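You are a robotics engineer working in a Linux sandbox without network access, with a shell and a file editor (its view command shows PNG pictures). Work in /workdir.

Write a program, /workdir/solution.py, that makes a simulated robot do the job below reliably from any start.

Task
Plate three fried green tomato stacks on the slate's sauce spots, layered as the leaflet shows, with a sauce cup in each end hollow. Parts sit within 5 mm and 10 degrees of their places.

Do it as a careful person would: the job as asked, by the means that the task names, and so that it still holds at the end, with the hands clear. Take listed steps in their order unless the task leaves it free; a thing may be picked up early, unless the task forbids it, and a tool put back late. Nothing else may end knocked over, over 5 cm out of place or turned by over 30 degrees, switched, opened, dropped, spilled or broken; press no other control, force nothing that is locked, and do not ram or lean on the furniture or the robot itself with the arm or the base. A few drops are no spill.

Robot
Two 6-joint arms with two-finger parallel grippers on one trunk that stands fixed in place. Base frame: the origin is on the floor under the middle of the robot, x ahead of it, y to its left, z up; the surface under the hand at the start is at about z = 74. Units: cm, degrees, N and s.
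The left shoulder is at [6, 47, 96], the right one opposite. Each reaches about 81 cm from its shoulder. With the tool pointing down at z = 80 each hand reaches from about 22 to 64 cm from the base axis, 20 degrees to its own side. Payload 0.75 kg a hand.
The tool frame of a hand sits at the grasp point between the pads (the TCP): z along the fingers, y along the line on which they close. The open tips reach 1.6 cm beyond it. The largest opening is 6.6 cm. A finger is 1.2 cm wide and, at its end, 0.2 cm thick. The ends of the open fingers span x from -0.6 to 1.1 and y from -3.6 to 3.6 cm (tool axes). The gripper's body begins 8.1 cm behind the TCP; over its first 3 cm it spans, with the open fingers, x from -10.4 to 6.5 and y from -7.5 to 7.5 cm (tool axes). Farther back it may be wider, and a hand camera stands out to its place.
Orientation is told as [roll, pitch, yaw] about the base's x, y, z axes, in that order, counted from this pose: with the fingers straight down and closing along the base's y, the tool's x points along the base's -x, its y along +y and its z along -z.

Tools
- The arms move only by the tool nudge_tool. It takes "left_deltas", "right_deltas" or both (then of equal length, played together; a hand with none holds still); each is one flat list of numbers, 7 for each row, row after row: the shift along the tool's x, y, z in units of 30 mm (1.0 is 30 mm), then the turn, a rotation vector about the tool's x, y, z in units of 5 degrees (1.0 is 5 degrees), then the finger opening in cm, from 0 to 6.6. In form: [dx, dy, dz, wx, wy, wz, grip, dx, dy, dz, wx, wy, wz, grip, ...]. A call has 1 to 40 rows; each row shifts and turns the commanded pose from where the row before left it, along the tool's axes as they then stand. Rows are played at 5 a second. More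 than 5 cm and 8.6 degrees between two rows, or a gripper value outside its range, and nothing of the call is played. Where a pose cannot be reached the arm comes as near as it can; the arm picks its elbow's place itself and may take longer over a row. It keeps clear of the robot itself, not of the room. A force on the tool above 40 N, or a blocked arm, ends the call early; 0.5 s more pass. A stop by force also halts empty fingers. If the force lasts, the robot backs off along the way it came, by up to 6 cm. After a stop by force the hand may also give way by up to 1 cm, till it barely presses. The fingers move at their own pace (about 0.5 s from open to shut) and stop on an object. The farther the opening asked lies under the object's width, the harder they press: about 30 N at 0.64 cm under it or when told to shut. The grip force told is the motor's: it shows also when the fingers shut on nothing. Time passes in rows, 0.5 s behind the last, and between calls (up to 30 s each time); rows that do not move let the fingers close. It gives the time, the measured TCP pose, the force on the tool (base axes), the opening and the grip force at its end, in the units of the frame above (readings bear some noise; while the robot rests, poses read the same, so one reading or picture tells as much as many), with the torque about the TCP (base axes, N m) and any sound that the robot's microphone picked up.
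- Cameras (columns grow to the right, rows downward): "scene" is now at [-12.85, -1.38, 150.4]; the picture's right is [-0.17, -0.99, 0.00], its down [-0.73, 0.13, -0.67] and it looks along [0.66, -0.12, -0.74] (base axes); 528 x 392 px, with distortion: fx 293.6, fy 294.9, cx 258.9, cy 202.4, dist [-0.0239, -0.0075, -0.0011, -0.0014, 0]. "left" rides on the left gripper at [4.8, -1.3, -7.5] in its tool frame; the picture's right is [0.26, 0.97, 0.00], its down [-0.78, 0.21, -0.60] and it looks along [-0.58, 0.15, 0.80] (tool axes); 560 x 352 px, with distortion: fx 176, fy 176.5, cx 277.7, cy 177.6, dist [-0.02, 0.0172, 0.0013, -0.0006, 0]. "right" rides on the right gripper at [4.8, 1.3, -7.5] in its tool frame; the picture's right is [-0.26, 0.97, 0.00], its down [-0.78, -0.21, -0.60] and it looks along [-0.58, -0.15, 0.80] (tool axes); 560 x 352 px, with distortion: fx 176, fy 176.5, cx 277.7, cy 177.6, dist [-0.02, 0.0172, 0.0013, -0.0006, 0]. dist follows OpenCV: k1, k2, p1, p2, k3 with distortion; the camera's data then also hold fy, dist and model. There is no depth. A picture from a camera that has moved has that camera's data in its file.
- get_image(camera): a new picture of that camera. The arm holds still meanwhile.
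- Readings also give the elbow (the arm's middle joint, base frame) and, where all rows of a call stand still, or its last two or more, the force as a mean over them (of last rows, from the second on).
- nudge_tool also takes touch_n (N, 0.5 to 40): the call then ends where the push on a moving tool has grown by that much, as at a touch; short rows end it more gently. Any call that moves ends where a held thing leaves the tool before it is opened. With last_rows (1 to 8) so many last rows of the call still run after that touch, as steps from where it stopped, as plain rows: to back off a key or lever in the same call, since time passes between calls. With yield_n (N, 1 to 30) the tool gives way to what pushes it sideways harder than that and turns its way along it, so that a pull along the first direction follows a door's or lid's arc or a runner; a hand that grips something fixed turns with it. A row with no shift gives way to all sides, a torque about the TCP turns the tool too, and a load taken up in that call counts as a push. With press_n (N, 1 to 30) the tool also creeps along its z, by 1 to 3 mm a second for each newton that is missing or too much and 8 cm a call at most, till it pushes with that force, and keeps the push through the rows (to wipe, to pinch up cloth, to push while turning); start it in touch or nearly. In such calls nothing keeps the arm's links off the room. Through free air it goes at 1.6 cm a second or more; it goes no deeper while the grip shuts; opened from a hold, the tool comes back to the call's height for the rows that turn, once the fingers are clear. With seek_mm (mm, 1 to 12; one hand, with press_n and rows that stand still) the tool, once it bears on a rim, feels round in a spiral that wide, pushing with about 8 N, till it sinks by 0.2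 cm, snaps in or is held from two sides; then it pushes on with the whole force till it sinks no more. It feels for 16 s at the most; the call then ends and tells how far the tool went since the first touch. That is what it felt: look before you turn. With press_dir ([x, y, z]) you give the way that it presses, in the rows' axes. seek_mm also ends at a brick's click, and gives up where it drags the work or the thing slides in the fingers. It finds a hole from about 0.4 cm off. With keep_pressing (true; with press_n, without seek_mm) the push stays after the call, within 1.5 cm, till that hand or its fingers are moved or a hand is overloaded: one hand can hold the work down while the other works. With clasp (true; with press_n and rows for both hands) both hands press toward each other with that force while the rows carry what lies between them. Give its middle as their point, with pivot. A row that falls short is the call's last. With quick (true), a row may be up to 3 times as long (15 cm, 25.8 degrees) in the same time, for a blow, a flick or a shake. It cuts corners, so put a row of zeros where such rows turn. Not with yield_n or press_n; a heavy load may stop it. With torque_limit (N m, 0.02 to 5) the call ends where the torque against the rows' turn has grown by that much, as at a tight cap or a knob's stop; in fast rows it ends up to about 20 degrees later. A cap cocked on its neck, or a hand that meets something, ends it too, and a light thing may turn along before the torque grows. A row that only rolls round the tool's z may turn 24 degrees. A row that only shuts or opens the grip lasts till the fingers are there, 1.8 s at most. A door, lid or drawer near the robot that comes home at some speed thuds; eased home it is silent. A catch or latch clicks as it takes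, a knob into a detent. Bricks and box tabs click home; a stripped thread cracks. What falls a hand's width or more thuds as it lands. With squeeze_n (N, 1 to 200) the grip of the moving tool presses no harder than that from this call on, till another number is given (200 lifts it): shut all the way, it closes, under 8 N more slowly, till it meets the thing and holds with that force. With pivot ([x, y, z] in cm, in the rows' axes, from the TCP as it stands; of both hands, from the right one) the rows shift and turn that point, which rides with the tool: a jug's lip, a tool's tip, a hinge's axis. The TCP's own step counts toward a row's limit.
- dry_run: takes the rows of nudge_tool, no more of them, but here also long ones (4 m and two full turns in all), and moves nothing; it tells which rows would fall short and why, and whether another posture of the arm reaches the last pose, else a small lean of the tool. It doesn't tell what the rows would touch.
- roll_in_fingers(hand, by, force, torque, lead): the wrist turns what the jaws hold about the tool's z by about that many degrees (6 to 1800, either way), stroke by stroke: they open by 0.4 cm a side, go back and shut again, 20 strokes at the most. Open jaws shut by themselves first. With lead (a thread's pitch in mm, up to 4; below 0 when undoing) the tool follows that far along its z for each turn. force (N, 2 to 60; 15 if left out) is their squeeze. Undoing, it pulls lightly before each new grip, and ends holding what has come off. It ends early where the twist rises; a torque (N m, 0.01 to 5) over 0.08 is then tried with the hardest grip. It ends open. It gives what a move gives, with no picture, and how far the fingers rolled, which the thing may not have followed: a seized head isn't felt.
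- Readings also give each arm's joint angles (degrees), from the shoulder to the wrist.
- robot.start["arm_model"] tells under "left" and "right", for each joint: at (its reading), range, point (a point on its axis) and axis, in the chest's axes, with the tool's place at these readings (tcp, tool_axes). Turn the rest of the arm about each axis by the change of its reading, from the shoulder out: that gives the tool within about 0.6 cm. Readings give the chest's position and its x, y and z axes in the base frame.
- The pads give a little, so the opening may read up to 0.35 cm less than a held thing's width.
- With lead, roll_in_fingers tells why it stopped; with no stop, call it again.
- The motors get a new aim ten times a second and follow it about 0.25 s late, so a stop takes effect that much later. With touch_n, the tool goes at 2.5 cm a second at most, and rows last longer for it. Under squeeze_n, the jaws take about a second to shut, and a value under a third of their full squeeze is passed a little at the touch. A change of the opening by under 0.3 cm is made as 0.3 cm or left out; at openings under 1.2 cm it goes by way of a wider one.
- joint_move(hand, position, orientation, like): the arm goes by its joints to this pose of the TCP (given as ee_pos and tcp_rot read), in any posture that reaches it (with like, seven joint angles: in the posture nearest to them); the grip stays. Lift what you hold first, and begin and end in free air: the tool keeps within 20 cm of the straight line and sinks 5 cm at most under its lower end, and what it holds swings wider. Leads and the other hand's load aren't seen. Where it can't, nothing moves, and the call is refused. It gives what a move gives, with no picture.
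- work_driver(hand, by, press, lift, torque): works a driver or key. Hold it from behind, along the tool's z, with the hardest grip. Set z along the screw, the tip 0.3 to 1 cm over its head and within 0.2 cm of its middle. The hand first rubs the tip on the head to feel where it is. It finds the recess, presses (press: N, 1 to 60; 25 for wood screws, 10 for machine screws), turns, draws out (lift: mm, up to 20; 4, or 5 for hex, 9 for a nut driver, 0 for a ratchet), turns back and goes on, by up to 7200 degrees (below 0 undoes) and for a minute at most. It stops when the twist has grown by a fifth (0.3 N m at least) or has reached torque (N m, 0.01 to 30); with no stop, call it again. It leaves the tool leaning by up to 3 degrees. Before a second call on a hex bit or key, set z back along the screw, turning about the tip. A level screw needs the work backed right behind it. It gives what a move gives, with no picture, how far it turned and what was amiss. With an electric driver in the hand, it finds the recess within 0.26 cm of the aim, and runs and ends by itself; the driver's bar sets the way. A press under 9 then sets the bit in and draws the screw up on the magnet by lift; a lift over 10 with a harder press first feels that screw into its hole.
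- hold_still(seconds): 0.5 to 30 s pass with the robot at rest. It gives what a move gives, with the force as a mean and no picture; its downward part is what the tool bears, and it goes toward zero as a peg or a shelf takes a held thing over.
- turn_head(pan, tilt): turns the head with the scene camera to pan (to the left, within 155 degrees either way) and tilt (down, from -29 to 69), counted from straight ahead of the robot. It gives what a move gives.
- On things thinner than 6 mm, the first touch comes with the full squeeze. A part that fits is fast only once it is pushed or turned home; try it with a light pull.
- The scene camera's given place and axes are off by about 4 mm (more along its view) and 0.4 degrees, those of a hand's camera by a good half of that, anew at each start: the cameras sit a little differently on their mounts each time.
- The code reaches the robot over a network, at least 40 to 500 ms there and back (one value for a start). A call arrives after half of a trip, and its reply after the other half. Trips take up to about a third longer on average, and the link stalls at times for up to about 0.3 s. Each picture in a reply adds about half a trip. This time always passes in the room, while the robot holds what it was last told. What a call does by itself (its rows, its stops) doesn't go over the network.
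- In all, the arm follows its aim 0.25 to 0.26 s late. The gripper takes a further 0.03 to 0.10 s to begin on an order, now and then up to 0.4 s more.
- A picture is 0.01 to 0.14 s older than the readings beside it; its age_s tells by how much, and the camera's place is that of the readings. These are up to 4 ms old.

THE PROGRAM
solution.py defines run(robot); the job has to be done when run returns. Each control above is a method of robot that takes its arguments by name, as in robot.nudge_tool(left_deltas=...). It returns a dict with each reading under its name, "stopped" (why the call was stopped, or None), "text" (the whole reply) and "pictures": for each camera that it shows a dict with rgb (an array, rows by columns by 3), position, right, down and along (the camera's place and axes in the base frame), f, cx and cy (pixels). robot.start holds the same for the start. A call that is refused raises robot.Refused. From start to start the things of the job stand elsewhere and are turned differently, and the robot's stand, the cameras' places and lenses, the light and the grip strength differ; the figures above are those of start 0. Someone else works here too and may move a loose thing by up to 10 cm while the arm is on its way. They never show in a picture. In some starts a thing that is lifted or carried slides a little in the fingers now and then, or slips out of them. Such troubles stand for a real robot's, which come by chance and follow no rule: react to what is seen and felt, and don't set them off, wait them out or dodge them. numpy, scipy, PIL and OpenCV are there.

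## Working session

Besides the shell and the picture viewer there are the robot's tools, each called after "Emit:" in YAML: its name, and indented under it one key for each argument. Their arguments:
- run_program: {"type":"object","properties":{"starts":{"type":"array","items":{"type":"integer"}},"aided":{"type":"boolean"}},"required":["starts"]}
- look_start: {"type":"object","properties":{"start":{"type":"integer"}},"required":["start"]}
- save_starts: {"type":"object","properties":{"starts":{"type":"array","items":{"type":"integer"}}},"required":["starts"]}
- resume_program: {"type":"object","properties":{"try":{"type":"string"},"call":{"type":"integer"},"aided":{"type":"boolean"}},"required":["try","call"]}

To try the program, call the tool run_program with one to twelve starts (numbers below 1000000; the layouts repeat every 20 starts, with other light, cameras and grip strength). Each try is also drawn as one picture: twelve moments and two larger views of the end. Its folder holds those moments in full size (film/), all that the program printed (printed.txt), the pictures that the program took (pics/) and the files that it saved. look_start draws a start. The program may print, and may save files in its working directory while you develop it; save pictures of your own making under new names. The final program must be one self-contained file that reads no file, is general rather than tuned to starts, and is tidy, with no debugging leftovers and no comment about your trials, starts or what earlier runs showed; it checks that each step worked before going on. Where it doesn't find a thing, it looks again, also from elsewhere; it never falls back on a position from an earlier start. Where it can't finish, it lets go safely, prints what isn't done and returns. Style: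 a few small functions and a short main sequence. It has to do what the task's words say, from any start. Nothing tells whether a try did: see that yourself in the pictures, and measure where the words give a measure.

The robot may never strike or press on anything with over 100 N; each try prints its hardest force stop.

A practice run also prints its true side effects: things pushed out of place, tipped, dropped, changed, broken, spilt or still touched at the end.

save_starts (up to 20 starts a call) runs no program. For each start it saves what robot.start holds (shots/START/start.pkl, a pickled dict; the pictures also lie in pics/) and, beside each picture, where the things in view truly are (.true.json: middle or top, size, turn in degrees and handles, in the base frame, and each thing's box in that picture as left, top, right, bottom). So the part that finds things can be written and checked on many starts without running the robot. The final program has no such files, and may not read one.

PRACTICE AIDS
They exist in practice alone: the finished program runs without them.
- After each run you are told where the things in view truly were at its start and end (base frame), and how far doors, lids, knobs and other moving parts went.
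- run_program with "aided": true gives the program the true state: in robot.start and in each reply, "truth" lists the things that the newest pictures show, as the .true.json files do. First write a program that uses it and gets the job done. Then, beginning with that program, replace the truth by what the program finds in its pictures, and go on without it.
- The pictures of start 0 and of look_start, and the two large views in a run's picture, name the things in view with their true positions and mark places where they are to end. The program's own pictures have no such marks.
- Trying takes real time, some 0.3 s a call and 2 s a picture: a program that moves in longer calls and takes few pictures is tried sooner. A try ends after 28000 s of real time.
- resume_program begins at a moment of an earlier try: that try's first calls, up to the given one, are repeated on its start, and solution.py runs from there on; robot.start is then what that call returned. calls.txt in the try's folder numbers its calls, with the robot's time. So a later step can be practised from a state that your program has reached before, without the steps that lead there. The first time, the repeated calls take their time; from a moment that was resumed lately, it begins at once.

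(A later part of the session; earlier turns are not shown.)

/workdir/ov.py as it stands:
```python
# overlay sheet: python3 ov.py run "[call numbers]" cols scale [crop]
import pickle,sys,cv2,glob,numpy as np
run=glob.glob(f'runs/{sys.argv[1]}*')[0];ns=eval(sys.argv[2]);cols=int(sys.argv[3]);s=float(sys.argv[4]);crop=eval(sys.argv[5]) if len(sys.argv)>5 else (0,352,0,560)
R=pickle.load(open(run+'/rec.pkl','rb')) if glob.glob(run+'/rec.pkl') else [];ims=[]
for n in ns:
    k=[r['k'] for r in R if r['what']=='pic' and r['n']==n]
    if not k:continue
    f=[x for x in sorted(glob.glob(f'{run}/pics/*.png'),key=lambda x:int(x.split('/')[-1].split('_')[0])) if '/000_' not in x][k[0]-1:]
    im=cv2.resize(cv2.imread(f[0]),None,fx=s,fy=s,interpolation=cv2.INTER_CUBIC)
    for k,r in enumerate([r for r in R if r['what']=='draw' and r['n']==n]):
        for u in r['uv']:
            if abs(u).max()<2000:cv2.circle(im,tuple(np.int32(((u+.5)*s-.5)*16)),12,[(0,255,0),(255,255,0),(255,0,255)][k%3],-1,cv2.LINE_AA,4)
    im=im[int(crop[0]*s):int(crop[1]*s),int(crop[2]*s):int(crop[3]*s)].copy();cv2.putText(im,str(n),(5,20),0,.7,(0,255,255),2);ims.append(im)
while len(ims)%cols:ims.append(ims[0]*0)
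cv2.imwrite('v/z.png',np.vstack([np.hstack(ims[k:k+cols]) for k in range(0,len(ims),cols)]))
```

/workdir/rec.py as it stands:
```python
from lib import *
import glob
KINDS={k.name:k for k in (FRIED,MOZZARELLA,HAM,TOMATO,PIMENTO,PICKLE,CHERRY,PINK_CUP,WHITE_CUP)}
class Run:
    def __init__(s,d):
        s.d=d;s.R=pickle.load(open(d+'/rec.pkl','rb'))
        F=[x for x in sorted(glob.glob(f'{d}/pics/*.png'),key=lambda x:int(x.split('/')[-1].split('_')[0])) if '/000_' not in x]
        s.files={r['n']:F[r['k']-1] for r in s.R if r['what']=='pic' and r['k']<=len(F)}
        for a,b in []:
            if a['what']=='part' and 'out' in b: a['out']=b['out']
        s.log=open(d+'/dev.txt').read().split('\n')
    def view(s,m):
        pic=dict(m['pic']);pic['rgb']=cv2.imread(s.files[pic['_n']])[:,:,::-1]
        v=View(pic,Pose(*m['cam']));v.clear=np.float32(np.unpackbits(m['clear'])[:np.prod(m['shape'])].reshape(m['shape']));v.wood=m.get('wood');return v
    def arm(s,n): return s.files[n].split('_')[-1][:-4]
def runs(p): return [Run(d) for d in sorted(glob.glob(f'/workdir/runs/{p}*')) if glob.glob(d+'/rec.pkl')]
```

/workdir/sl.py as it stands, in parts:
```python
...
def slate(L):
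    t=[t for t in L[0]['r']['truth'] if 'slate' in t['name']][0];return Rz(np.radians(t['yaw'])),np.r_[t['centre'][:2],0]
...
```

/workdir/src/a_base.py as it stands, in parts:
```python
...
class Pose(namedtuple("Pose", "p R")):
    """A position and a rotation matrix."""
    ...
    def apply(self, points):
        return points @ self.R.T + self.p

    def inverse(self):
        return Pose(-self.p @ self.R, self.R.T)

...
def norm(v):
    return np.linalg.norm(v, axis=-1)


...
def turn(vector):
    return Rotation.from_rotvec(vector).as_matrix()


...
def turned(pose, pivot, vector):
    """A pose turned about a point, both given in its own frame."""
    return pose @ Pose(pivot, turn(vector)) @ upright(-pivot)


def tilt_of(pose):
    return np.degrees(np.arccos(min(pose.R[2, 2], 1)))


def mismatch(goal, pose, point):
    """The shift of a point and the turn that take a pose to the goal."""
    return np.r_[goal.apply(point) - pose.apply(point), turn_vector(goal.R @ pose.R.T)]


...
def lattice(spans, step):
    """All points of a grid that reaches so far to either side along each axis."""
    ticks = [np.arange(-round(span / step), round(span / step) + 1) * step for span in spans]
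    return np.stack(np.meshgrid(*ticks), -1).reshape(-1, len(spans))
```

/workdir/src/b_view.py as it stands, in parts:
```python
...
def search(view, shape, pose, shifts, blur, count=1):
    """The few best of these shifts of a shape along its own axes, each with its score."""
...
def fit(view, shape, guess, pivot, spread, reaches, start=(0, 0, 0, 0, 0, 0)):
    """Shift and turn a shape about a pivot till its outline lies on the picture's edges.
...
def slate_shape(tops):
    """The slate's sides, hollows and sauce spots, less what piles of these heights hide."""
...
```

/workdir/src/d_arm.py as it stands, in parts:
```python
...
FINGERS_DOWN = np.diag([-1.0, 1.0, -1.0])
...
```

View /workdir/v/z.png

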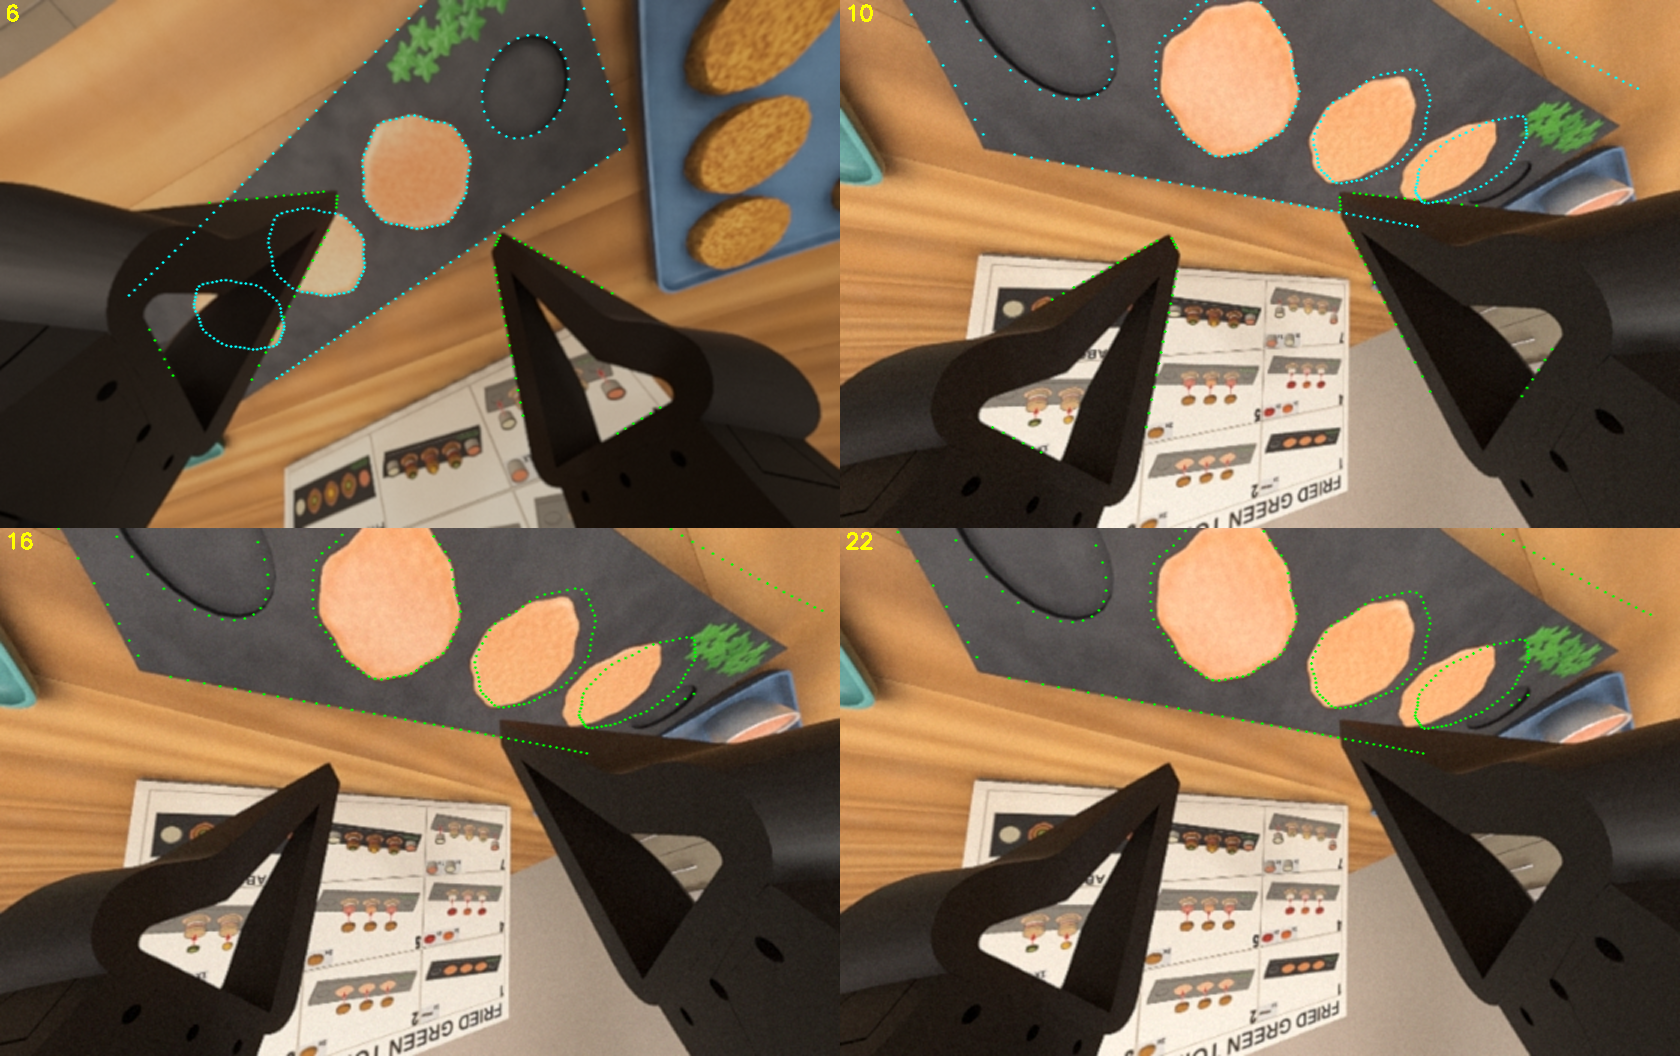

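```bash
cd /workdir; cat lib.py | head -30; cat > cal1.py <<'E'
from rec import *
import sys,time
run=runs('041_start123')[0]
for r in [r for r in run.R if r['what']=='slate'][:3]:
    view=run.view(r['view']); slate=Pose(*r['slate']); hand=Pose(*r['hand']); tops=r['tops']
    whole,pivot=slate_shape(tops),slate.inverse().apply(hand.p)
    def shape(eye):
        p,t,w=whole(eye); return p,t,w*(norm(p-eye)<32)
    print('hand',hand.p,tilt_of(Pose(hand.p,hand.R@FINGERS_DOWN)),r['q'])
    res=[]
    t=time.time()
    for rx,ry,rz in product((-6,-3,0,3,6),(-6,-3,0,3,6),range(-9,10,3)):
        v=np.radians([rx,ry,rz]); g=turned(slate,pivot,v)
        for sc,sh in search(view,shape,g,lattice((3,3,0),0.25),2.0):
            res.append((sc,[*turn(v)@sh,*v]))
    res.sort(reverse=True)
    print(time.time()-t)
    for sc,st in res[:6]:
        seen,sup=fit(view,shape,slate,pivot,(1,1,.6,2,2,4),(10,8,6,4,3,2,2),st)
        print(round(sc,3),np.round(st[:3],2),np.degrees(st[3:]),'->',round(sup,2),np.round(mismatch(seen,slate,pivot)*[1,1,1,57,57,57],2))
E
python3 cal1.py
```

```text
import glob as _g
exec(''.join(open(f).read() for f in sorted(_g.glob('/workdir/src/[a-y]_*.py'))))
import pickle,json,time,sys
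np.set_printoptions(precision=2,suppress=True,linewidth=200)
class Fake:
    def __init__(s,pic): s.pic=pic
    def get_image(s,camera): return {'pictures':{'scene':s.pic}}
def drawmap(t,pic,s=1):
    v=View(pic,camera_pose(pic));im=np.uint8(from_above(v,v.rgb,75.3)[:,:,::-1]).copy()
    h=cv2.applyColorMap(np.uint8(np.clip((t.heights()-74)*50,0,255)),cv2.COLORMAP_JET);h[t.bare&(t.heights()==74)]=255
    for p in t.loose:
        c=cell_of(p.pose.p);cv2.circle(im,(int(c[1]),int(c[0])),int(p.kind.radius/CELL)+2,(0,0,0),1)
    return cv2.resize(np.hstack([im[::-1,::-1],h[::-1,::-1]]),None,fx=s,fy=s)
DBG=[]
hand [41.41 18.65 85.62] 9.767795587723452 [-38.74 -45.42  70.03   0.11  75.15   1.48]
4.304297685623169
0.774 [-0.5  0.   0. ] [-3.  0.  0.] -> 0.99 [-0.81  0.16 -0.06  0.53 -0.92 -0.04]
0.769 [-0.5   0.75 -0.08] [-6.  0.  0.] -> 0.99 [-0.81  0.16 -0.06  0.53 -0.92 -0.04]
0.764 [-0.5 -0.5  0. ] [0. 0. 0.] -> 0.99 [-0.81  0.16 -0.06  0.53 -0.92 -0.04]
0.745 [ 0.25  0.75 -0.09] [-6.  3.  0.] -> 0.99 [-0.81  0.16 -0.06  0.53 -0.92 -0.04]
0.742 [-0.5  -1.   -0.05] [3. 0. 0.] -> 0.99 [-0.81  0.16 -0.06  0.53 -0.92 -0.04]
0.74 [-1.25 -0.   -0.07] [-3. -3.  0.] -> 0.99 [-0.81  0.16 -0.06  0.53 -0.92 -0.04]
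hand [44.74  0.21 85.67] 19.85731551717226 [ 50.73 -33.54  49.89  -0.38  53.8    1.  ]
4.4100470542907715
0.711 [ 0.25 -1.75 -0.07] [ 3. -6.  0.] -> 1.0 [-0.71  0.04 -0.8  -5.56 -1.64  2.88]
0.708 [ 0.25 -1.25  0.03] [ 0. -6.  0.] -> 1.0 [-0.71  0.04 -0.8  -5.56 -1.64  2.88]
0.708 [ 0.01 -2.49 -0.26] [ 6. -6.  0.] -> 1.0 [-0.71  0.04 -0.8  -5.56 -1.64  2.88]
0.707 [ 0.04 -0.75  0.  ] [ 0. -6.  3.] -> 1.0 [-0.71  0.04 -0.8  -5.56 -1.64  2.88]
0.7 [-0.02  0.5  -0.05] [-6. -6.  3.] -> 1.0 [-0.71  0.04 -0.8  -5.56 -1.64  2.88]
0.699 [ 0.01 -0.25  0.01] [-3. -6.  3.] -> 1.0 [-0.71  0.04 -0.8  -5.56 -1.64  2.88]
hand [45.05  0.36 85.72] 19.866188070229732 [ 50.64 -32.83  48.46  -0.54  54.51   1.07]
4.152074098587036
0.727 [ 0.25 -1.75 -0.07] [ 3. -6.  0.] -> 1.0 [-0.69  0.01 -0.78 -5.59 -1.64  2.87]
0.712 [ 0.25 -1.25  0.03] [ 0. -6.  0.] -> 1.0 [-0.69  0.01 -0.78 -5.59 -1.64  2.87]
0.712 [ 0.01 -2.49 -0.26] [ 6. -6.  0.] -> 1.0 [-0.69  0.01 -0.78 -5.59 -1.64  2.87]
0.704 [ 0.07 -1.25 -0.06] [ 3. -6.  3.] -> 1.0 [-0.69  0.01 -0.78 -5.59 -1.64  2.87]
0.703 [ 0.04 -0.75  0.  ] [ 0. -6.  3.] -> 1.0 [-0.69  0.01 -0.78 -5.59 -1.64  2.87]
0.695 [ 0.12 -1.99 -0.2 ] [ 6. -6.  3.] -> 1.0 [-0.69  0.01 -0.78 -5.59 -1.64  2.87]
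```

```bash
cd /workdir; grep -n -A24 "MOVE cherry" runs/041_start122/dev.txt | cut -c1-190; tail -30 runs/041_start122/dev.txt | grep -E "MOVE|CHECK"; cat runs/041_start122/printed.txt | tail -5; ls runs/041_start122/film
```

```text
329:[382 762] MOVE cherry tomato half right [ 42.65 -34.8   74.  ] -> None [47.6 -4.  74. ] lean 8 yaws 75 45 cost 6.6
330-[384 769]    part cherry [ 42.7  -34.08  73.78] d_mm [ 0.5  7.2 -2.2] tilt [0.1 0.1] sup 0.98 
331-[386 772]    part cherry [ 42.64 -34.21  73.9 ] d_mm [-0.6 -1.3  1.2] tilt [0.1 0.1] sup 1.0 
332-[388 776]    trim [-1.7  1.2  1.3] -> [-0.8  0.6 -0.4] calls 2
333-[390 781]    grip 0 -> 2.75 moved [0.5 0.2 0.3]
334-[392 784]    part cherry [ 42.78 -34.22  77.09] d_mm [ 0.  -0.7  1.3] tilt [-0.5 -1. ] sup 0.92 
335-[392 784]    load  [-0.2 -0.3  0.7] axis [-0.9  0.1] w 2.75
336-[395 793]    grip 4.3 -> 4.26 moved [-0.3 -0.5 -0.4]
337-[400 804] LOOK 4 of 4 slate [38.08 15.22 74.  ]
338:[400 804] MOVE cherry tomato half left [48.03 -4.19 74.  ] -> 2 [38.08 15.22 80.46] lean 30 yaws -45 0 cost 3.3
339-[402 811]    part cherry [47.94 -3.81 73.71] d_mm [-0.9  3.8 -2.9] tilt [ 0.1 -0.1] sup 1.0 
340-[404 814]    part cherry [48.09 -3.98 73.72] d_mm [ 1.4 -1.7  0.1] tilt [ 0.1 -0.2] sup 0.94 
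341-[405 816]    trim [-2.1  1.3  2.3] -> [-0.3 -0.6  1.9] calls 1
342-[407 821]    trim [-2.4 -0.8  1. ] -> [-0.8  0.7  1. ] calls 1
343-[408 823]    grip 0 -> 2.75 moved [-0.4  0.3 -0. ]
344-[410 826]    part cherry [47.75 -3.77 76.81] d_mm [-1.5  1.4  0.9] tilt [-0.5  0.9] sup 0.89 
345-[410 826]    load  [-0.9  0.1  0.3] axis [-1.1  0.1] w 2.75
346-[412 830]    part cherry [37.86 15.19 82.69] d_mm [-1.5  0.2  0.4] tilt [-1.1 -0.1] sup 0.97 
347-[412 830]    load  [-0.7  0.3 -0. ] axis [-1.2 -0.1] w 2.75
348-[412 830]    slate d_mm [-0.4 -0.2  0.7 -0.8 -0.2 -1.1] errors [-0.1 -0.7  0.4  0.  -3.  -2.7 -0.5  0.6 -0.4] sup 0.77
349-[414 833]    part cherry [37.88 15.12 81.23] d_mm [-1.3  0.3 -0.1] tilt [0.8 0.1] sup 0.93 
350-[414 833]    load  [-0.8  0.4 -0.4] axis [-0.4 -0. ] w 2.75
351-[414 833]    slate d_mm [ 0.5  0.8  0.  -0.5  0.5 -0.1] errors [ 0.1 -0.9  0.6 -0.9 -3.5 -2.  -0.3  0.6 -0.4] sup 0.78
352-[415 836]    trim [-1.2 -0.4  2.9] -> [-0.7  0.1  0. ] calls 1
353-[416 838]    trim [-0.7  0.1  3.5] -> [-0.5 -0.8 -0.2] calls 1
354-[417 838]    part cherry [38.04 15.12 80.56] d_mm [-0.8  0.6 -0.2] tilt [1.4 0.3] sup 0.96 
355-[417 838]    load  [-0.6  0.6 -0.3] axis [-0.2 -0.1] w 2.75
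356-[417 838]    slate d_mm [ 0.1  0.3 -0.1 -0.2  0.2 -0.1] errors [ 0.2 -0.9  0.7 -1.3 -3.8 -1.6 -0.2  0.7 -0.3] sup 0.76
357-[418 840]    grip 4.3 -> 4.35 moved [-0.2  0.   0.1]
358-[420 842]    slate d_mm [ 1.8  1.6  1.1 -0.5  0.9  0.3] errors [ 0.5 -1.1  0.5 -3.1 -3.8 -0.3 -0.   0.9 -0.3] sup 0.75
359-[420 842]    part cherry [38.2  15.16 80.33] d_mm [ 1.1 -0.6 -1.3] tilt [0.4 0.2] sup 0.9 
360-[420 842] CHECK cherry 2 l lean 28 w 2.75 held [-0.2 -0.7  0.8] end [ 1.3 -0.5 -1.3] err 1.4 true 
361-[424 851] LOOK 3 of 3 slate [38.08 15.22 74.  ]
362-[424 851] MOVE pickle right [ 31.19 -19.69  74.37] -> 1 [36.55  5.84 80.48] lean 14 yaws -15 60 cost 0.9
[470 938] CHECK pink s 0 l lean 10 w 5.34 held [-0.1 -0.5  1.1] end [-0.1 -0.9 -0.3] err 0.9 true 
[474 948] MOVE white sauce cup left [30.16 54.79 74.37] -> 4 [40.97 32.78 75.15] lean 10 yaws 20 40 cost 0.3
[491 978] CHECK white  4 l lean 10 w 5.3 held [-0.6  0.2 -0.8] end [-0.8  0.1 -0.1] err 0.8 true 
Done.
00_0s.png
01_41s.png
02_112s.png
03_174s.png
04_253s.png
05_368s.png
06_501s.png
07_590s.png
08_676s.png
09_762s.png
10_899s.png
11_987s.png
```

```bash
cd /workdir; python3 ov.py 041_start122 "[412,414,417,420]" 2 1.5; grep "slate d_mm" runs/041_start122/dev.txt | awk '{print $NF}' | tr '\n' ' '
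```

```text
1.0 0.99 0.97 0.96 0.98 0.97 0.99 0.99 0.96 0.98 0.97 0.97 0.96 0.98 0.96 0.99 0.99 0.96 0.98 0.98 0.98 0.99 1.0 0.98 1.0 1.0 1.0 1.0 1.0 1.0 0.92 0.92 0.95 0.97 0.98 0.99 0.99 1.0 0.96 1.0 0.98 0.98 0.98 0.97 0.97 0.98 0.98 0.98 0.99 0.98 0.99 0.98 1.0 1.0 0.77 0.78 0.76 0.75 0.99 0.98 1.0 1.0 1.0 1.0 0.99 0.99 0.98 1.0 1.0 1.0 
```

View /workdir/v/z.png

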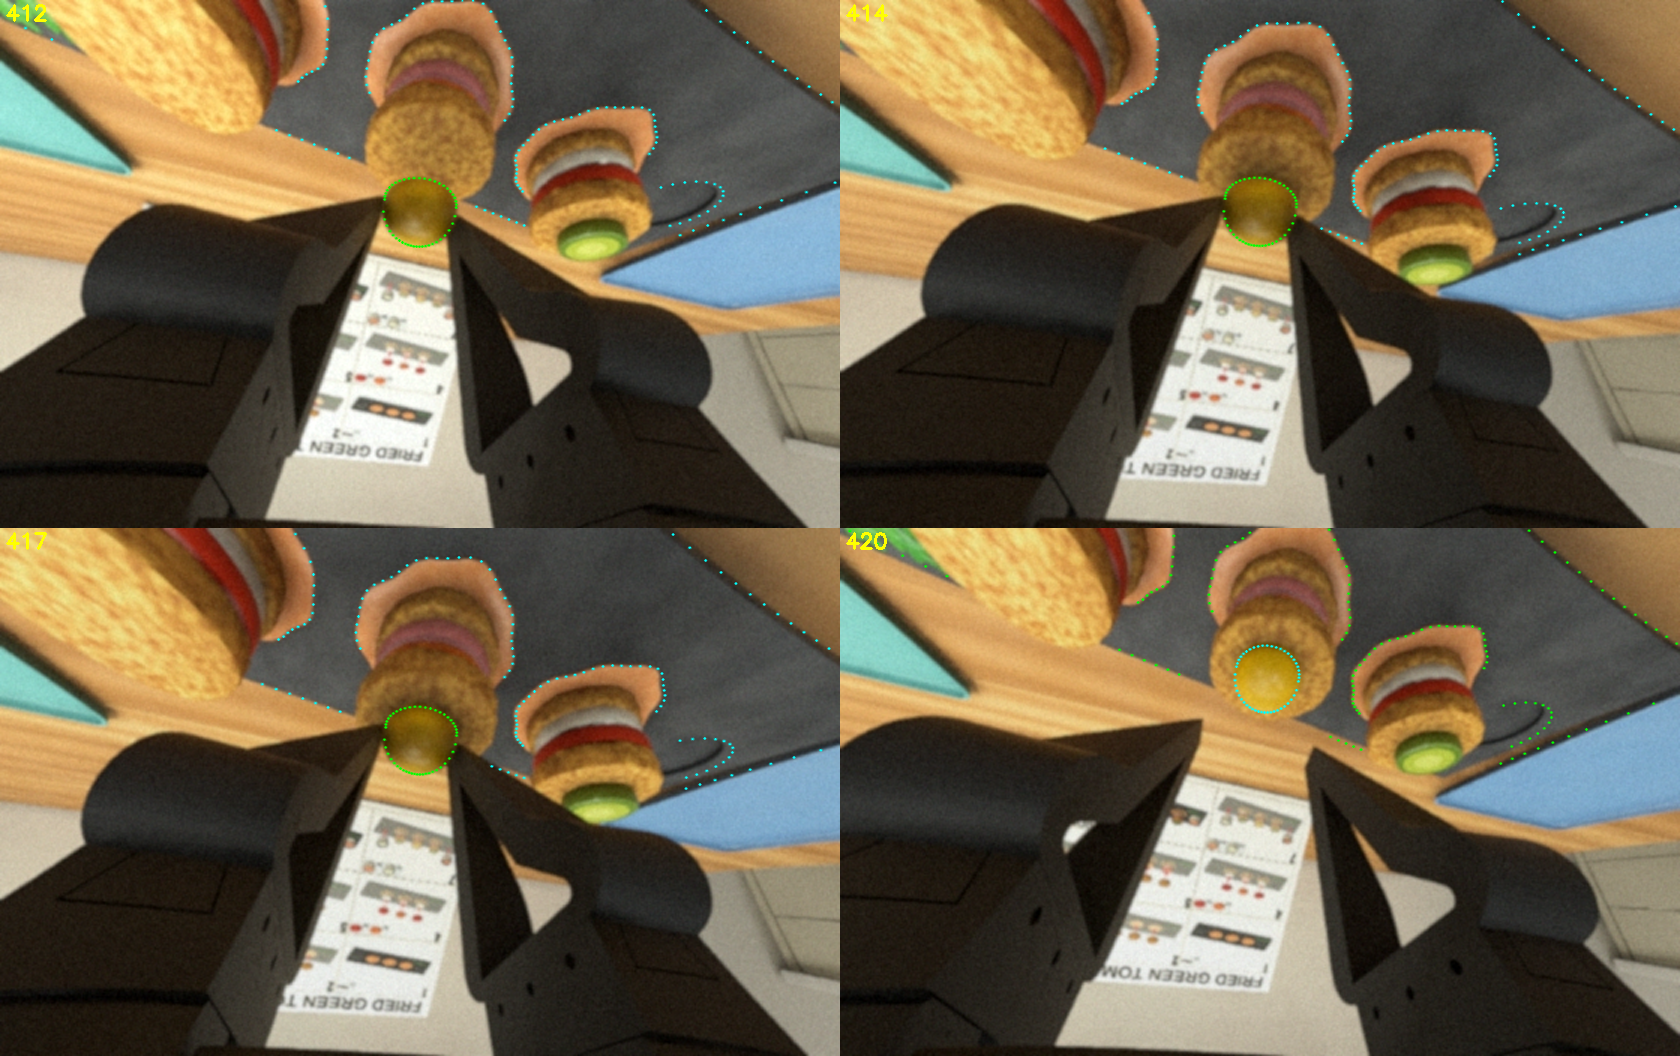

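```bash
cd /workdir; nproc; cat > sl1.py <<'E'
from rec import *
from multiprocessing import Pool
def one(d):
    run=Run(d);out=[]
    for r in run.R:
        if r['what']!='slate':continue
        view=run.view(r['view']); slate=Pose(*r['slate']); hand=Pose(*r['hand']); tops=r['tops']
        whole,pivot=slate_shape(tops),slate.inverse().apply(hand.p)
        def shape(eye):
            p,t,w=whole(eye); return p,t,w*(norm(p-eye)<32)
        def go(span,doubt,step,n,reaches=(10,8,6,4,3,2,2)):
            st=[(sc,[*turn(v)@sh,*v]) for v in np.radians(lattice([doubt]*3,step)) for sc,sh in search(view,shape,turned(slate,pivot,v),lattice((span,span,0),.25),2.)]
            return [fit(view,shape,slate,pivot,(1,1,.6,2,2,4),reaches,s) for _,s in sorted(st)[::-1][:n]]
        a=go(1.5,0,4,1)[0]
        if a[1]<.93:
            B=go(1.5,2,2,8); b=max(B,key=itemgetter(1))
            c=go(1.5,0,4,1,(4,3,2,2,2))[0]
            out.append((d[-12:],r['view']['pic']['_n'],a[1],np.round([x[1] for x in B],2),np.round(mismatch(b[0],a[0],pivot)*[10,10,10,57,57,57],1),round(c[1],2)))
        else: out.append((d[-12:],r['view']['pic']['_n'],a[1]))
    return out
cv2.setNumThreads(1)
D=[d for p in sys.argv[1:] for d in sorted(glob.glob(f'runs/{p}*'))]
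with Pool() as P: O=sum(P.map(one,D),[])
s=np.array([o[2] for o in O]);print(len(s),np.histogram(s,[0,.5,.75,.8,.85,.9,.93,.96,1.01])[0])
for o in O:
    if len(o)>3 and '123' not in o[0]:print(o[0],o[1],round(o[2],2),*o[3:])
E
OMP_NUM_THREADS=1 OPENBLAS_NUM_THREADS=1 python3 sl1.py 037 038 041 | cut -c1-170
```

```text
2
2367 [   0    0    5    4   49   61  142 2106]
037_start100 25 0.9 [0.9  0.93 0.94 0.9  0.92 0.92 0.93 0.94] [-0.1  0.2  0.2 -0.3 -0.2 -0. ] 0.92
037_start100 31 0.9 [0.9  0.88 0.89 0.89 0.91 0.93 0.89 0.9 ] [ 0.1 -0.2 -0.3  0.5  0.2  0.1] 0.89
037_start100 34 0.9 [0.9  0.91 0.9  0.8  0.9  0.9  0.9  0.9 ] [ 0.  -0.1 -0.   0.1  0.   0. ] 0.89
037_start100 419 0.91 [0.91 0.91 0.91 0.91 0.85 0.91 0.85 0.85] [-0.  0.  0.  0. -0.  0.] 0.91
037_start100 441 0.91 [0.91 0.91 0.91 0.91 0.91 0.91 0.91 0.91] [ 0. -0.  0.  0.  0. -0.] 0.91
037_start101 465 0.89 [0.89 0.89 0.89 0.89 0.89 0.89 0.89 0.89] [0. 0. 0. 0. 0. 0.] 0.89
037_start101 487 0.91 [0.91 0.91 0.91 0.91 0.91 0.91 0.91 0.91] [ 0.  0.  0. -0.  0. -0.] 0.91
037_start102 242 0.88 [0.88 0.88 0.88 0.88 0.88 0.88 0.88 0.94] [-0.2 -0.9 -0.1  0.8 -0.1  0.5] 0.95
037_start102 244 0.91 [0.91 0.91 0.91 0.91 0.91 0.91 0.91 0.91] [ 0.  0.  0. -0.  0. -0.] 0.92
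037_start102 252 0.9 [0.9  0.9  0.89 0.91 0.88 0.9  0.91 0.91] [-0.  -0.1  0.   0.1  0.   0.1] 0.93
037_start102 430 0.88 [0.89 0.82 0.88 0.82 0.95 0.95 0.82 0.82] [ 1.2  1.5  0.2 -0.8  0.8 -0.2] 0.95
037_start102 432 0.81 [0.81 0.81 0.81 0.8  0.86 0.8  0.86 0.86] [ 0.8  1.3 -0.1 -0.9  0.6 -0.3] 0.98
037_start102 437 0.81 [0.81 0.81 0.79 0.79 0.89 0.78 0.89 0.89] [ 0.5  0.9 -0.1 -0.6  0.3 -0.5] 0.86
037_start102 440 0.87 [0.87 0.72 0.88 0.71 0.87 0.72 0.98 0.72] [ 0.9  1.6  0.3 -0.8  0.6 -0.2] 0.98
037_start102 487 0.92 [0.92 0.92 0.92 0.92 0.92 0.92 0.92 0.92] [-0.  0.  0. -0. -0. -0.] 0.92
037_start102 508 0.91 [0.91 0.91 0.91 0.91 0.91 0.91 0.91 0.91] [ 0. -0. -0.  0.  0.  0.] 0.91
037_start103 473 0.91 [0.91 0.91 0.91 0.91 0.91 0.91 0.91 0.91] [0. 0. 0. 0. 0. 0.] 0.91
037_start103 494 0.89 [0.89 0.89 0.89 0.89 0.89 0.89 0.89 0.89] [-0.  0.  0. -0. -0.  0.] 0.89
037_start104 490 0.89 [0.89 0.89 0.89 0.89 0.89 0.89 0.89 0.89] [-0. -0. -0. -0. -0. -0.] 0.89
037_start104 511 0.88 [0.88 0.88 0.88 0.88 0.88 0.88 0.88 0.88] [ 0. -0. -0.  0.  0.  0.] 0.88
037_start105 71 0.9 [0.9 0.9 0.9 0.9 0.9 0.9 0.9 0.9] [-0.  0. -0. -0. -0. -0.] 0.9
037_start105 480 0.87 [0.87 0.87 0.87 0.87 0.87 0.87 0.87 0.87] [ 0.  0.  0.  0.  0. -0.] 0.87
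037_start105 501 0.88 [0.88 0.88 0.88 0.88 0.88 0.88 0.88 0.88] [0. 0. 0. 0. 0. 0.] 0.88
037_start106 67 0.8 [0.8  0.99 0.77 0.78 0.99 0.99 0.99 0.77] [ 0.7 -1.  -1.4  1.7  1.3  0.1] 0.98
037_start106 69 0.78 [0.78 0.78 0.77 0.77 0.77 0.78 0.78 0.78] [-0.  0.  0. -0. -0.  0.] 0.78
037_start106 72 0.93 [0.93 0.93 0.55 0.56 0.62 0.94 0.93 0.93] [-0.  0. -0. -0. -0. -0.] 0.62
037_start106 513 0.91 [0.91 0.91 0.91 0.91 0.91 0.91 0.91 0.91] [-0. -0.  0. -0. -0. -0.] 0.91
037_start106 536 0.91 [0.91 0.91 0.91 0.91 0.91 0.91 0.91 0.91] [ 0. -0.  0.  0.  0. -0.] 0.91
037_start107 458 0.92 [0.92 0.92 0.92 0.92 0.92 0.92 0.92 0.92] [ 0. -0.  0.  0.  0. -0.] 0.92
037_start107 461 0.92 [0.92 0.92 0.93 0.92 0.92 0.92 0.92 0.92] [ 0. -0.  0.  0.  0.  0.] 0.92
037_start108 35 0.89 [0.89 0.89 0.89 0.89 0.89 0.89 0.89 0.89] [-0.  0.  0. -0. -0. -0.] 0.89
037_start108 478 0.92 [0.92 0.92 0.92 0.92 0.92 0.92 0.92 0.92] [-0.  0. -0. -0. -0. -0.] 0.92
037_start108 511 0.87 [0.87 0.89 0.87 0.87 0.87 0.87 0.87 0.87] [ 0.1 -0.   0.1 -0.   0.  -0. ] 0.89
037_start109 31 0.91 [0.91 0.91 0.91 0.91 0.91 0.91 0.91 0.91] [-0. -0. -0.  0. -0.  0.] 0.91
037_start109 306 0.89 [0.9  0.9  0.89 0.9  0.91 0.9  0.9  0.98] [ 0.6  0.7 -0.1 -0.5  0.3 -0.2] 0.99
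037_start109 308 0.91 [0.91 0.91 0.91 0.91 0.91 0.91 0.98 0.99] [ 0.2  0.1 -0.  -0.1  0.1 -0. ] 0.99
037_start109 499 0.88 [0.88 0.88 0.88 0.88 0.88 0.88 0.88 0.88] [ 0. -0. -0.  0. -0.  0.] 0.88
037_start109 523 0.9 [0.9 0.9 0.9 0.9 0.9 0.9 0.9 0.9] [ 0.  0.  0. -0.  0. -0.] 0.9
038_start110 31 0.89 [0.89 0.89 0.89 0.89 0.89 0.89 0.89 0.89] [ 0.  0.  0. -0.  0.  0.] 0.89
038_start110 473 0.9 [0.9 0.9 0.9 0.9 0.9 0.9 0.9 0.9] [-0.  0.  0. -0. -0. -0.] 0.9
038_start110 494 0.89 [0.89 0.89 0.89 0.89 0.89 0.89 0.89 0.89] [-0. -0.  0.  0. -0.  0.] 0.89
038_start111 31 0.89 [0.89 0.89 0.89 0.89 0.89 0.89 0.89 0.89] [-0.  0.  0. -0.  0. -0.] 0.9
038_start111 417 0.89 [0.89 0.89 0.89 0.89 0.89 0.89 0.89 0.89] [-0. -0. -0.  0. -0.  0.] 0.89
038_start111 438 0.9 [0.9 0.9 0.9 0.9 0.9 0.9 0.9 0.9] [-0. -0.  0.  0. -0.  0.] 0.9
038_start112 90 0.93 [0.93 0.93 0.93 0.93 0.93 0.93 0.93 0.93] [0. 0. 0. 0. 0. 0.] 0.93
038_start112 452 0.87 [0.87 0.87 0.87 0.87 0.87 0.87 0.87 0.87] [0. 0. 0. 0. 0. 0.] 0.87
038_start112 475 0.87 [0.87 0.87 0.87 0.87 0.87 0.87 0.87 0.87] [-0. -0. -0.  0.  0.  0.] 0.87
038_start113 303 0.92 [0.92 0.92 0.92 0.92 0.68 0.92 0.92 0.92] [-0. -0.  0.  0. -0.  0.] 0.92
038_start113 305 0.92 [0.92 0.93 0.93 0.93 0.93 0.92 0.92 0.92] [ 0.  0. -0. -0.  0.  0.] 0.92
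038_start113 561 0.89 [0.89 0.89 0.89 0.89 0.89 0.89 0.89 0.89] [ 0. -0.  0.  0.  0. -0.] 0.89
038_start114 46 0.93 [0.93 0.93 0.93 0.93 0.93 0.93 0.93 0.93] [ 0. -0.  0.  0.  0. -0.] 0.93
038_start114 69 0.92 [0.92 0.92 0.92 0.92 0.92 0.92 0.92 0.92] [0. 0. 0. 0. 0. 0.] 0.92
038_start114 497 0.9 [0.9 0.9 0.9 0.9 0.9 0.9 0.9 0.9] [0. 0. 0. 0. 0. 0.] 0.9
038_start114 518 0.89 [0.89 0.89 0.89 0.89 0.89 0.89 0.89 0.89] [ 0. -0. -0.  0.  0.  0.] 0.89
038_start115 522 0.87 [0.87 0.87 0.87 0.87 0.87 0.87 0.87 0.87] [ 0. -0.  0.  0.  0. -0.] 0.87
038_start115 546 0.89 [0.89 0.89 0.89 0.89 0.89 0.89 0.89 0.89] [-0.  0.  0. -0. -0. -0.] 0.89
038_start116 29 0.92 [0.92 0.92 0.92 0.92 0.92 0.92 0.92 0.92] [-0. -0.  0.  0.  0.  0.] 0.92
038_start116 483 0.9 [0.9 0.9 0.9 0.9 0.9 0.9 0.9 0.9] [-0.  0. -0.  0. -0.  0.] 0.9
038_start116 504 0.91 [0.91 0.91 0.91 0.91 0.91 0.91 0.91 0.91] [ 0. -0. -0.  0. -0. -0.] 0.91
038_start117 30 0.83 [0.83 0.83 0.83 0.83 0.83 0.83 0.83 0.83] [-0.  0.  0. -0. -0. -0.] 0.83
038_start117 261 0.91 [0.91 0.91 0.92 0.91 0.91 0.92 0.92 0.91] [-0.  0.  0. -0. -0.  0.] 0.91
038_start117 474 0.93 [0.93 0.93 0.93 0.93 0.93 0.93 0.93 0.93] [-0. -0. -0.  0. -0.  0.] 0.93
038_start117 496 0.89 [0.89 0.89 0.89 0.89 0.89 0.89 0.89 0.89] [-0.  0.  0. -0. -0. -0.] 0.89
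038_start118 200 0.86 [0.86 0.85 0.98 0.85 0.86 0.85 0.98 0.98] [ 0.5  1.7 -1.1 -1.3  0.4  0.1] 0.98
038_start118 202 0.88 [0.88 0.88 0.89 0.88 0.89 0.89 0.88 0.89] [ 0. -0.  0.  0.  0. -0.] 0.88
038_start118 205 0.9 [0.9  0.9  0.88 0.96 0.88 0.88 0.9  0.88] [-0.9  1.1 -0.3 -1.2 -1.   0.1] 0.87
038_start118 208 0.87 [0.86 0.97 0.97 0.86 0.87 0.87 0.86 0.86] [-1.3  2.  -0.6 -1.5 -0.9  0. ] 0.97
038_start118 476 0.89 [0.89 0.89 0.89 0.89 0.89 0.89 0.89 0.89] [ 0. -0. -0.  0.  0.  0.] 0.89
038_start119 28 0.92 [0.92 0.92 0.94 0.92 0.92 0.92 0.92 0.92] [-0.1  0.2  0.2 -0.4 -0.2 -0.1] 0.91
038_start119 31 0.88 [0.88 0.88 0.88 0.89 0.88 0.88 0.88 0.89] [-0.  0.  0. -0. -0.  0.] 0.88
038_start119 445 0.89 [0.89 0.89 0.89 0.89 0.89 0.89 0.89 0.89] [-0. -0. -0. -0. -0.  0.] 0.89
038_start119 466 0.88 [0.88 0.88 0.88 0.88 0.88 0.88 0.88 0.88] [-0. -0.  0.  0.  0.  0.] 0.88
038_start129 32 0.91 [0.91 0.91 0.91 0.91 0.91 0.91 0.91 0.91] [-0.  0.  0. -0.  0. -0.] 0.91
038_start129 287 0.91 [0.91 0.91 0.91 0.91 0.91 0.91 0.91 0.91] [-0. -0.  0.  0. -0.  0.] 0.91
038_start129 471 0.91 [0.91 0.91 0.91 0.91 0.91 0.91 0.91 0.91] [-0.  0. -0. -0. -0. -0.] 0.91
038_start129 493 0.92 [0.92 0.92 0.92 0.92 0.92 0.92 0.92 0.92] [-0. -0.  0.  0. -0. -0.] 0.92
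038_start130 32 0.9 [0.9 0.9 0.9 0.9 0.9 0.9 0.9 0.9] [ 0.  0.  0. -0. -0. -0.] 0.9
038_start130 288 0.9 [0.9 0.9 0.9 0.9 0.9 0.9 0.9 0.9] [-0. -0. -0. -0. -0.  0.] 0.9
038_start130 477 0.89 [0.89 0.89 0.89 0.89 0.89 0.89 0.89 0.89] [0. 0. 0. 0. 0. 0.] 0.89
038_start130 501 0.91 [0.91 0.91 0.91 0.91 0.91 0.91 0.91 0.91] [ 0. -0.  0.  0.  0.  0.] 0.9
041_start120 32 0.87 [0.87 0.86 0.85 0.81 0.85 0.82 0.87 0.86] [0. 0. 0. 0. 0. 0.] 0.86
041_start120 430 0.92 [0.92 0.92 0.92 0.92 0.92 0.92 0.92 0.92] [-0.  0.  0. -0. -0. -0.] 0.92
041_start120 453 0.9 [0.9 0.9 0.9 0.9 0.9 0.9 0.9 0.9] [-0. -0. -0. -0. -0.  0.] 0.9
041_start121 459 0.92 [0.92 0.92 0.92 0.92 0.92 0.92 0.92 0.92] [ 0. -0.  0.  0.  0.  0.] 0.92
041_start121 484 0.87 [0.87 0.87 0.87 0.87 0.87 0.87 0.87 0.87] [ 0.  0.  0. -0.  0. -0.] 0.87
041_start122 236 0.92 [0.92 0.92 0.92 0.92 0.92 0.92 0.97 0.97] [-0.1 -0.6 -0.   0.5 -0.1  0.3] 0.97
041_start122 238 0.92 [0.92 0.92 0.92 0.92 0.92 0.94 0.92 0.94] [-0.  -0.1 -0.   0.1 -0.   0.1] 0.94
041_start122 412 0.77 [0.72 0.72 0.84 0.78 0.88 0.77 0.71 0.7 ] [ 0.3  0.8  0.1 -0.5  0.2 -0.1] 0.88
041_start122 414 0.78 [0.78 0.77 0.77 0.78 0.77 0.86 0.86 0.77] [ 1.2  1.5  0.3 -1.   1.  -0.2] 0.86
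041_start122 417 0.76 [0.76 0.76 0.77 0.84 0.76 0.82 0.76 0.84] [ 1.3  1.7  0.2 -1.2  1.2 -0.3] 0.75
041_start122 420 0.79 [0.79 0.74 0.78 0.77 0.85 0.86 0.74 0.74] [ 1.3  1.9  0.4 -0.9  0.8 -0.2] 0.79
041_start122 470 0.92 [0.92 0.92 0.92 0.92 0.92 0.92 0.92 0.92] [ 0.  0. -0. -0.  0. -0.] 0.92
041_start122 491 0.89 [0.89 0.89 0.89 0.89 0.89 0.89 0.89 0.89] [-0. -0.  0.  0. -0.  0.] 0.89
041_start124 31 0.91 [0.91 0.91 0.91 0.91 0.91 0.91 0.91 0.91] [-0. -0. -0. -0. -0. -0.] 0.91
041_start124 532 0.9 [0.9 0.9 0.9 0.9 0.9 0.9 0.9 0.9] [-0.  0. -0. -0.  0. -0.] 0.9
041_start124 553 0.89 [0.89 0.89 0.89 0.89 0.89 0.89 0.89 0.89] [ 0.  0. -0. -0.  0. -0.] 0.89
041_start125 47 0.93 [0.93 0.93 0.93 0.93 0.93 0.93 0.93 0.93] [-0. -0. -0. -0. -0.  0.] 0.93
041_start125 94 0.93 [0.93 0.93 0.93 0.93 0.93 0.93 0.93 0.93] [0. 0. 0. 0. 0. 0.] 0.93
041_start125 263 0.92 [0.92 0.92 0.92 0.92 0.92 0.92 0.92 0.92] [-0.  0. -0. -0. -0. -0.] 0.92
041_start125 484 0.92 [0.92 0.92 0.92 0.92 0.92 0.92 0.92 0.92] [0. 0. 0. 0. 0. 0.] 0.92
041_start125 492 0.9 [0.9 0.9 0.9 0.9 0.9 0.9 0.9 0.9] [ 0. -0.  0.  0.  0.  0.] 0.91
041_start125 515 0.9 [0.9 0.9 0.9 0.9 0.9 0.9 0.9 0.9] [0. 0. 0. 0. 0. 0.] 0.9
041_start126 274 0.93 [0.93 0.93 0.93 0.93 0.93 0.93 0.93 0.93] [ 0.  0.  0. -0.  0. -0.] 0.93
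041_start126 277 0.93 [0.93 0.93 0.93 0.93 0.93 0.93 0.93 0.93] [ 0.  0. -0. -0.  0.  0.] 0.93
041_start126 347 0.92 [0.92 0.92 0.92 0.92 0.92 0.92 0.92 0.92] [ 0.  0. -0. -0. -0. -0.] 0.92
041_start126 503 0.89 [0.89 0.89 0.89 0.89 0.89 0.89 0.89 0.89] [-0. -0. -0.  0. -0. -0.] 0.9
041_start126 526 0.86 [0.86 0.86 0.86 0.86 0.86 0.86 0.86 0.86] [-0. -0.  0.  0. -0.  0.] 0.86
041_start127 479 0.91 [0.91 0.91 0.91 0.91 0.91 0.91 0.91 0.91] [ 0. -0. -0.  0.  0.  0.] 0.91
041_start128 35 0.93 [0.93 0.93 0.93 0.93 0.93 0.93 0.93 0.93] [-0. -0.  0.  0.  0.  0.] 0.93
041_start128 456 0.89 [0.89 0.89 0.89 0.89 0.89 0.89 0.89 0.89] [ 0. -0. -0.  0.  0.  0.] 0.89
041_start128 478 0.9 [0.9 0.9 0.9 0.9 0.9 0.9 0.9 0.9] [-0. -0.  0.  0. -0.  0.] 0.9
041_start131 30 0.9 [0.9 0.9 0.9 0.9 0.9 0.9 0.9 0.9] [-0.  0.  0. -0. -0.  0.] 0.9
041_start131 244 0.93 [0.93 0.93 0.93 0.93 0.93 0.93 0.93 0.93] [-0. -0.  0.  0.  0.  0.] 0.93
041_start131 398 0.9 [0.9 0.9 0.9 0.9 0.9 0.9 0.9 0.9] [0. 0. 0. 0. 0. 0.] 0.9
041_start131 421 0.88 [0.88 0.88 0.88 0.88 0.88 0.88 0.88 0.88] [-0.  0. -0. -0. -0.  0.] 0.88
041_start132 345 0.91 [0.91 0.91 0.98 0.91 0.91 0.98 0.9  0.98] [ 0.3  1.6 -0.7 -1.   0.2  0. ] 0.98
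041_start132 464 0.92 [0.92 0.92 0.92 0.92 0.92 0.92 0.92 0.92] [0. 0. 0. 0. 0. 0.] 0.92
041_start133 521 0.91 [0.91 0.91 0.91 0.91 0.91 0.91 0.91 0.91] [0. 0. 0. 0. 0. 0.] 0.92
041_start133 542 0.91 [0.91 0.91 0.91 0.91 0.91 0.91 0.91 0.91] [-0. -0.  0.  0. -0. -0.] 0.9
```

```bash
cd /workdir; cat > sl2.py <<'E'
# build a test set of slate views with best-known answers
from rec import *
from multiprocessing import Pool
HARD={102:(242,244,252,430,432,437,440),106:(67,69,72),109:(306,308),118:(200,202,205,208),122:(236,238,412,414,417,420),132:(345,),117:(30,),120:(32,),100:(25,31),123:(10,16)}
def one(d):
    run=Run(d);out=[];rng=np.random.default_rng(0);st=int(d.split('start')[1])
    for k,r in enumerate([r for r in run.R if r['what']=='slate']):
        n=r['view']['pic']['_n'];hard=n in HARD.get(st,())
        if not(hard or rng.random()<.07 or k<2 and st!=123):continue
        view=run.view(r['view']); slate=Pose(*r['slate']); hand=Pose(*r['hand']); tops=r['tops']
        whole,pivot=slate_shape(tops),slate.inverse().apply(hand.p)
        def shape(eye):
            p,t,w=whole(eye); return p,t,w*(norm(p-eye)<32)
        def go(span,doubt,step,n,reaches):
            st=[(sc,[*turn(v)@sh,*v]) for v in np.radians(lattice([doubt]*3,step)) for sc,sh in search(view,shape,turned(slate,pivot,v),lattice((span,span,0),.25),2.)]
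            return [fit(view,shape,slate,pivot,(1,1,.6,2,2,4),reaches,s) for _,s in sorted(st)[::-1][:n]]
        if k<2 or st==123: B=go(3,6,3,3,(10,8,6,4,3,2,2))
        else: B=go(1.5,0,4,1,(10,8,6,4,3,2,2))
        for _ in range(4 if hard else 1):
            b=max(B,key=itemgetter(1))[0]
            for _ in range(15 if hard else 4):
                g=turned(b,slate.inverse().apply(table_pt(slate,hand)),np.radians(rng.normal(0,1,3)))
                B.append(fit(view,shape,g,pivot,(1,1,.6,2,2,4),(4,3,2,2,2,2)))
        b=max(B,key=itemgetter(1))
        out.append(dict(d=d,n=n,hard=hard,cal=k<2 or st==123,r=r,file=run.files[n],best=tuple(b[0]),sup=b[1]))
        if hard:print(st,n,round(B[0][1],2),round(b[1],2),np.round(mismatch(b[0],B[0][0],pivot)*[10,10,10,57,57,57],1),flush=True)
    return out
def table_pt(slate,hand): return np.r_[hand.p[:2],75.5]
cv2.setNumThreads(1)
D=[d for p in ('037','038','041') for d in sorted(glob.glob(f'runs/{p}*'))]
with Pool() as P: O=sum(P.map(one,D),[])
pickle.dump(O,open('slset.pkl','wb'));print(len(O))
E
export OMP_NUM_THREADS=1 OPENBLAS_NUM_THREADS=1; time python3 sl2.py
```

```text
100 25 0.9 0.95 [-0.1  0.2  0.3 -0.4 -0.3  0. ]
100 31 0.9 0.95 [ 0.1 -0.3 -0.4  0.9  0.4  0.2]
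106 67 0.8 0.99 [ 0.7 -1.  -1.4  1.7  1.2  0.1]
106 69 0.78 0.96 [ 0.6 -1.  -1.6  1.8  1.5  0.1]
106 72 0.93 0.93 [0.  0.  0.  0.  0.1 0. ]
102 242 0.88 0.97 [-0.1 -1.  -0.1  0.9 -0.1  0.5]
102 244 0.91 0.95 [-0.2 -0.7 -0.1  0.8 -0.1  0.6]
102 252 0.9 0.96 [-0.1 -0.3  0.   0.3 -0.   0.1]
102 430 0.88 0.95 [ 0.7  1.6 -0.  -0.9  0.4 -0.4]
102 432 0.81 0.98 [ 0.5  1.5 -0.1 -0.9  0.2 -0.6]
102 437 0.81 0.99 [ 0.2  1.  -0.1 -0.6 -0.  -0.5]
102 440 0.87 0.98 [ 0.7  1.6  0.2 -0.8  0.5 -0.2]
109 306 0.89 0.99 [ 0.1  0.6 -0.2 -0.4 -0.  -0.1]
109 308 0.91 0.99 [-0.   0.1 -0.1 -0.1 -0.  -0. ]
117 30 0.83 0.88 [-0.   0.2  0.  -0.3 -0.2 -0.1]
118 200 0.86 0.98 [ 0.1  1.6 -1.  -1.3  0.1  0.1]
118 202 0.88 0.98 [-0.4  1.2 -0.6 -1.2 -0.4  0.1]
118 205 0.9 0.96 [-0.8  1.1 -0.3 -1.2 -0.8  0.1]
118 208 0.87 0.97 [-1.2  2.  -0.6 -1.5 -0.9  0. ]
123 10 1.0 1.0 [-0.2 -0.  -0.   0.  -0.1  0. ]
123 16 1.0 1.0 [0. 0. 0. 0. 0. 0.]
120 32 0.87 0.87 [0. 0. 0. 0. 0. 0.]
122 236 0.92 0.97 [ 0.  -0.6  0.   0.6  0.   0.3]
122 238 0.92 0.95 [-0.1 -0.6 -0.1  0.7 -0.1  0.6]
122 412 0.77 0.98 [ 0.3  1.1 -0.2 -0.5  0.  -0.6]
122 414 0.78 0.99 [ 0.8  1.6  0.  -1.   0.5 -0.7]
122 417 0.76 0.99 [ 0.9  1.8 -0.1 -1.2  0.6 -0.8]
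122 420 0.79 0.96 [ 1.5  2.5  0.6 -1.3  1.  -0.2]
132 345 0.91 0.98 [ 0.7  2.  -0.5 -1.2  0.4  0. ]
191
real	2m22.353s
user	3m53.761s
sys	0m15.183s
```

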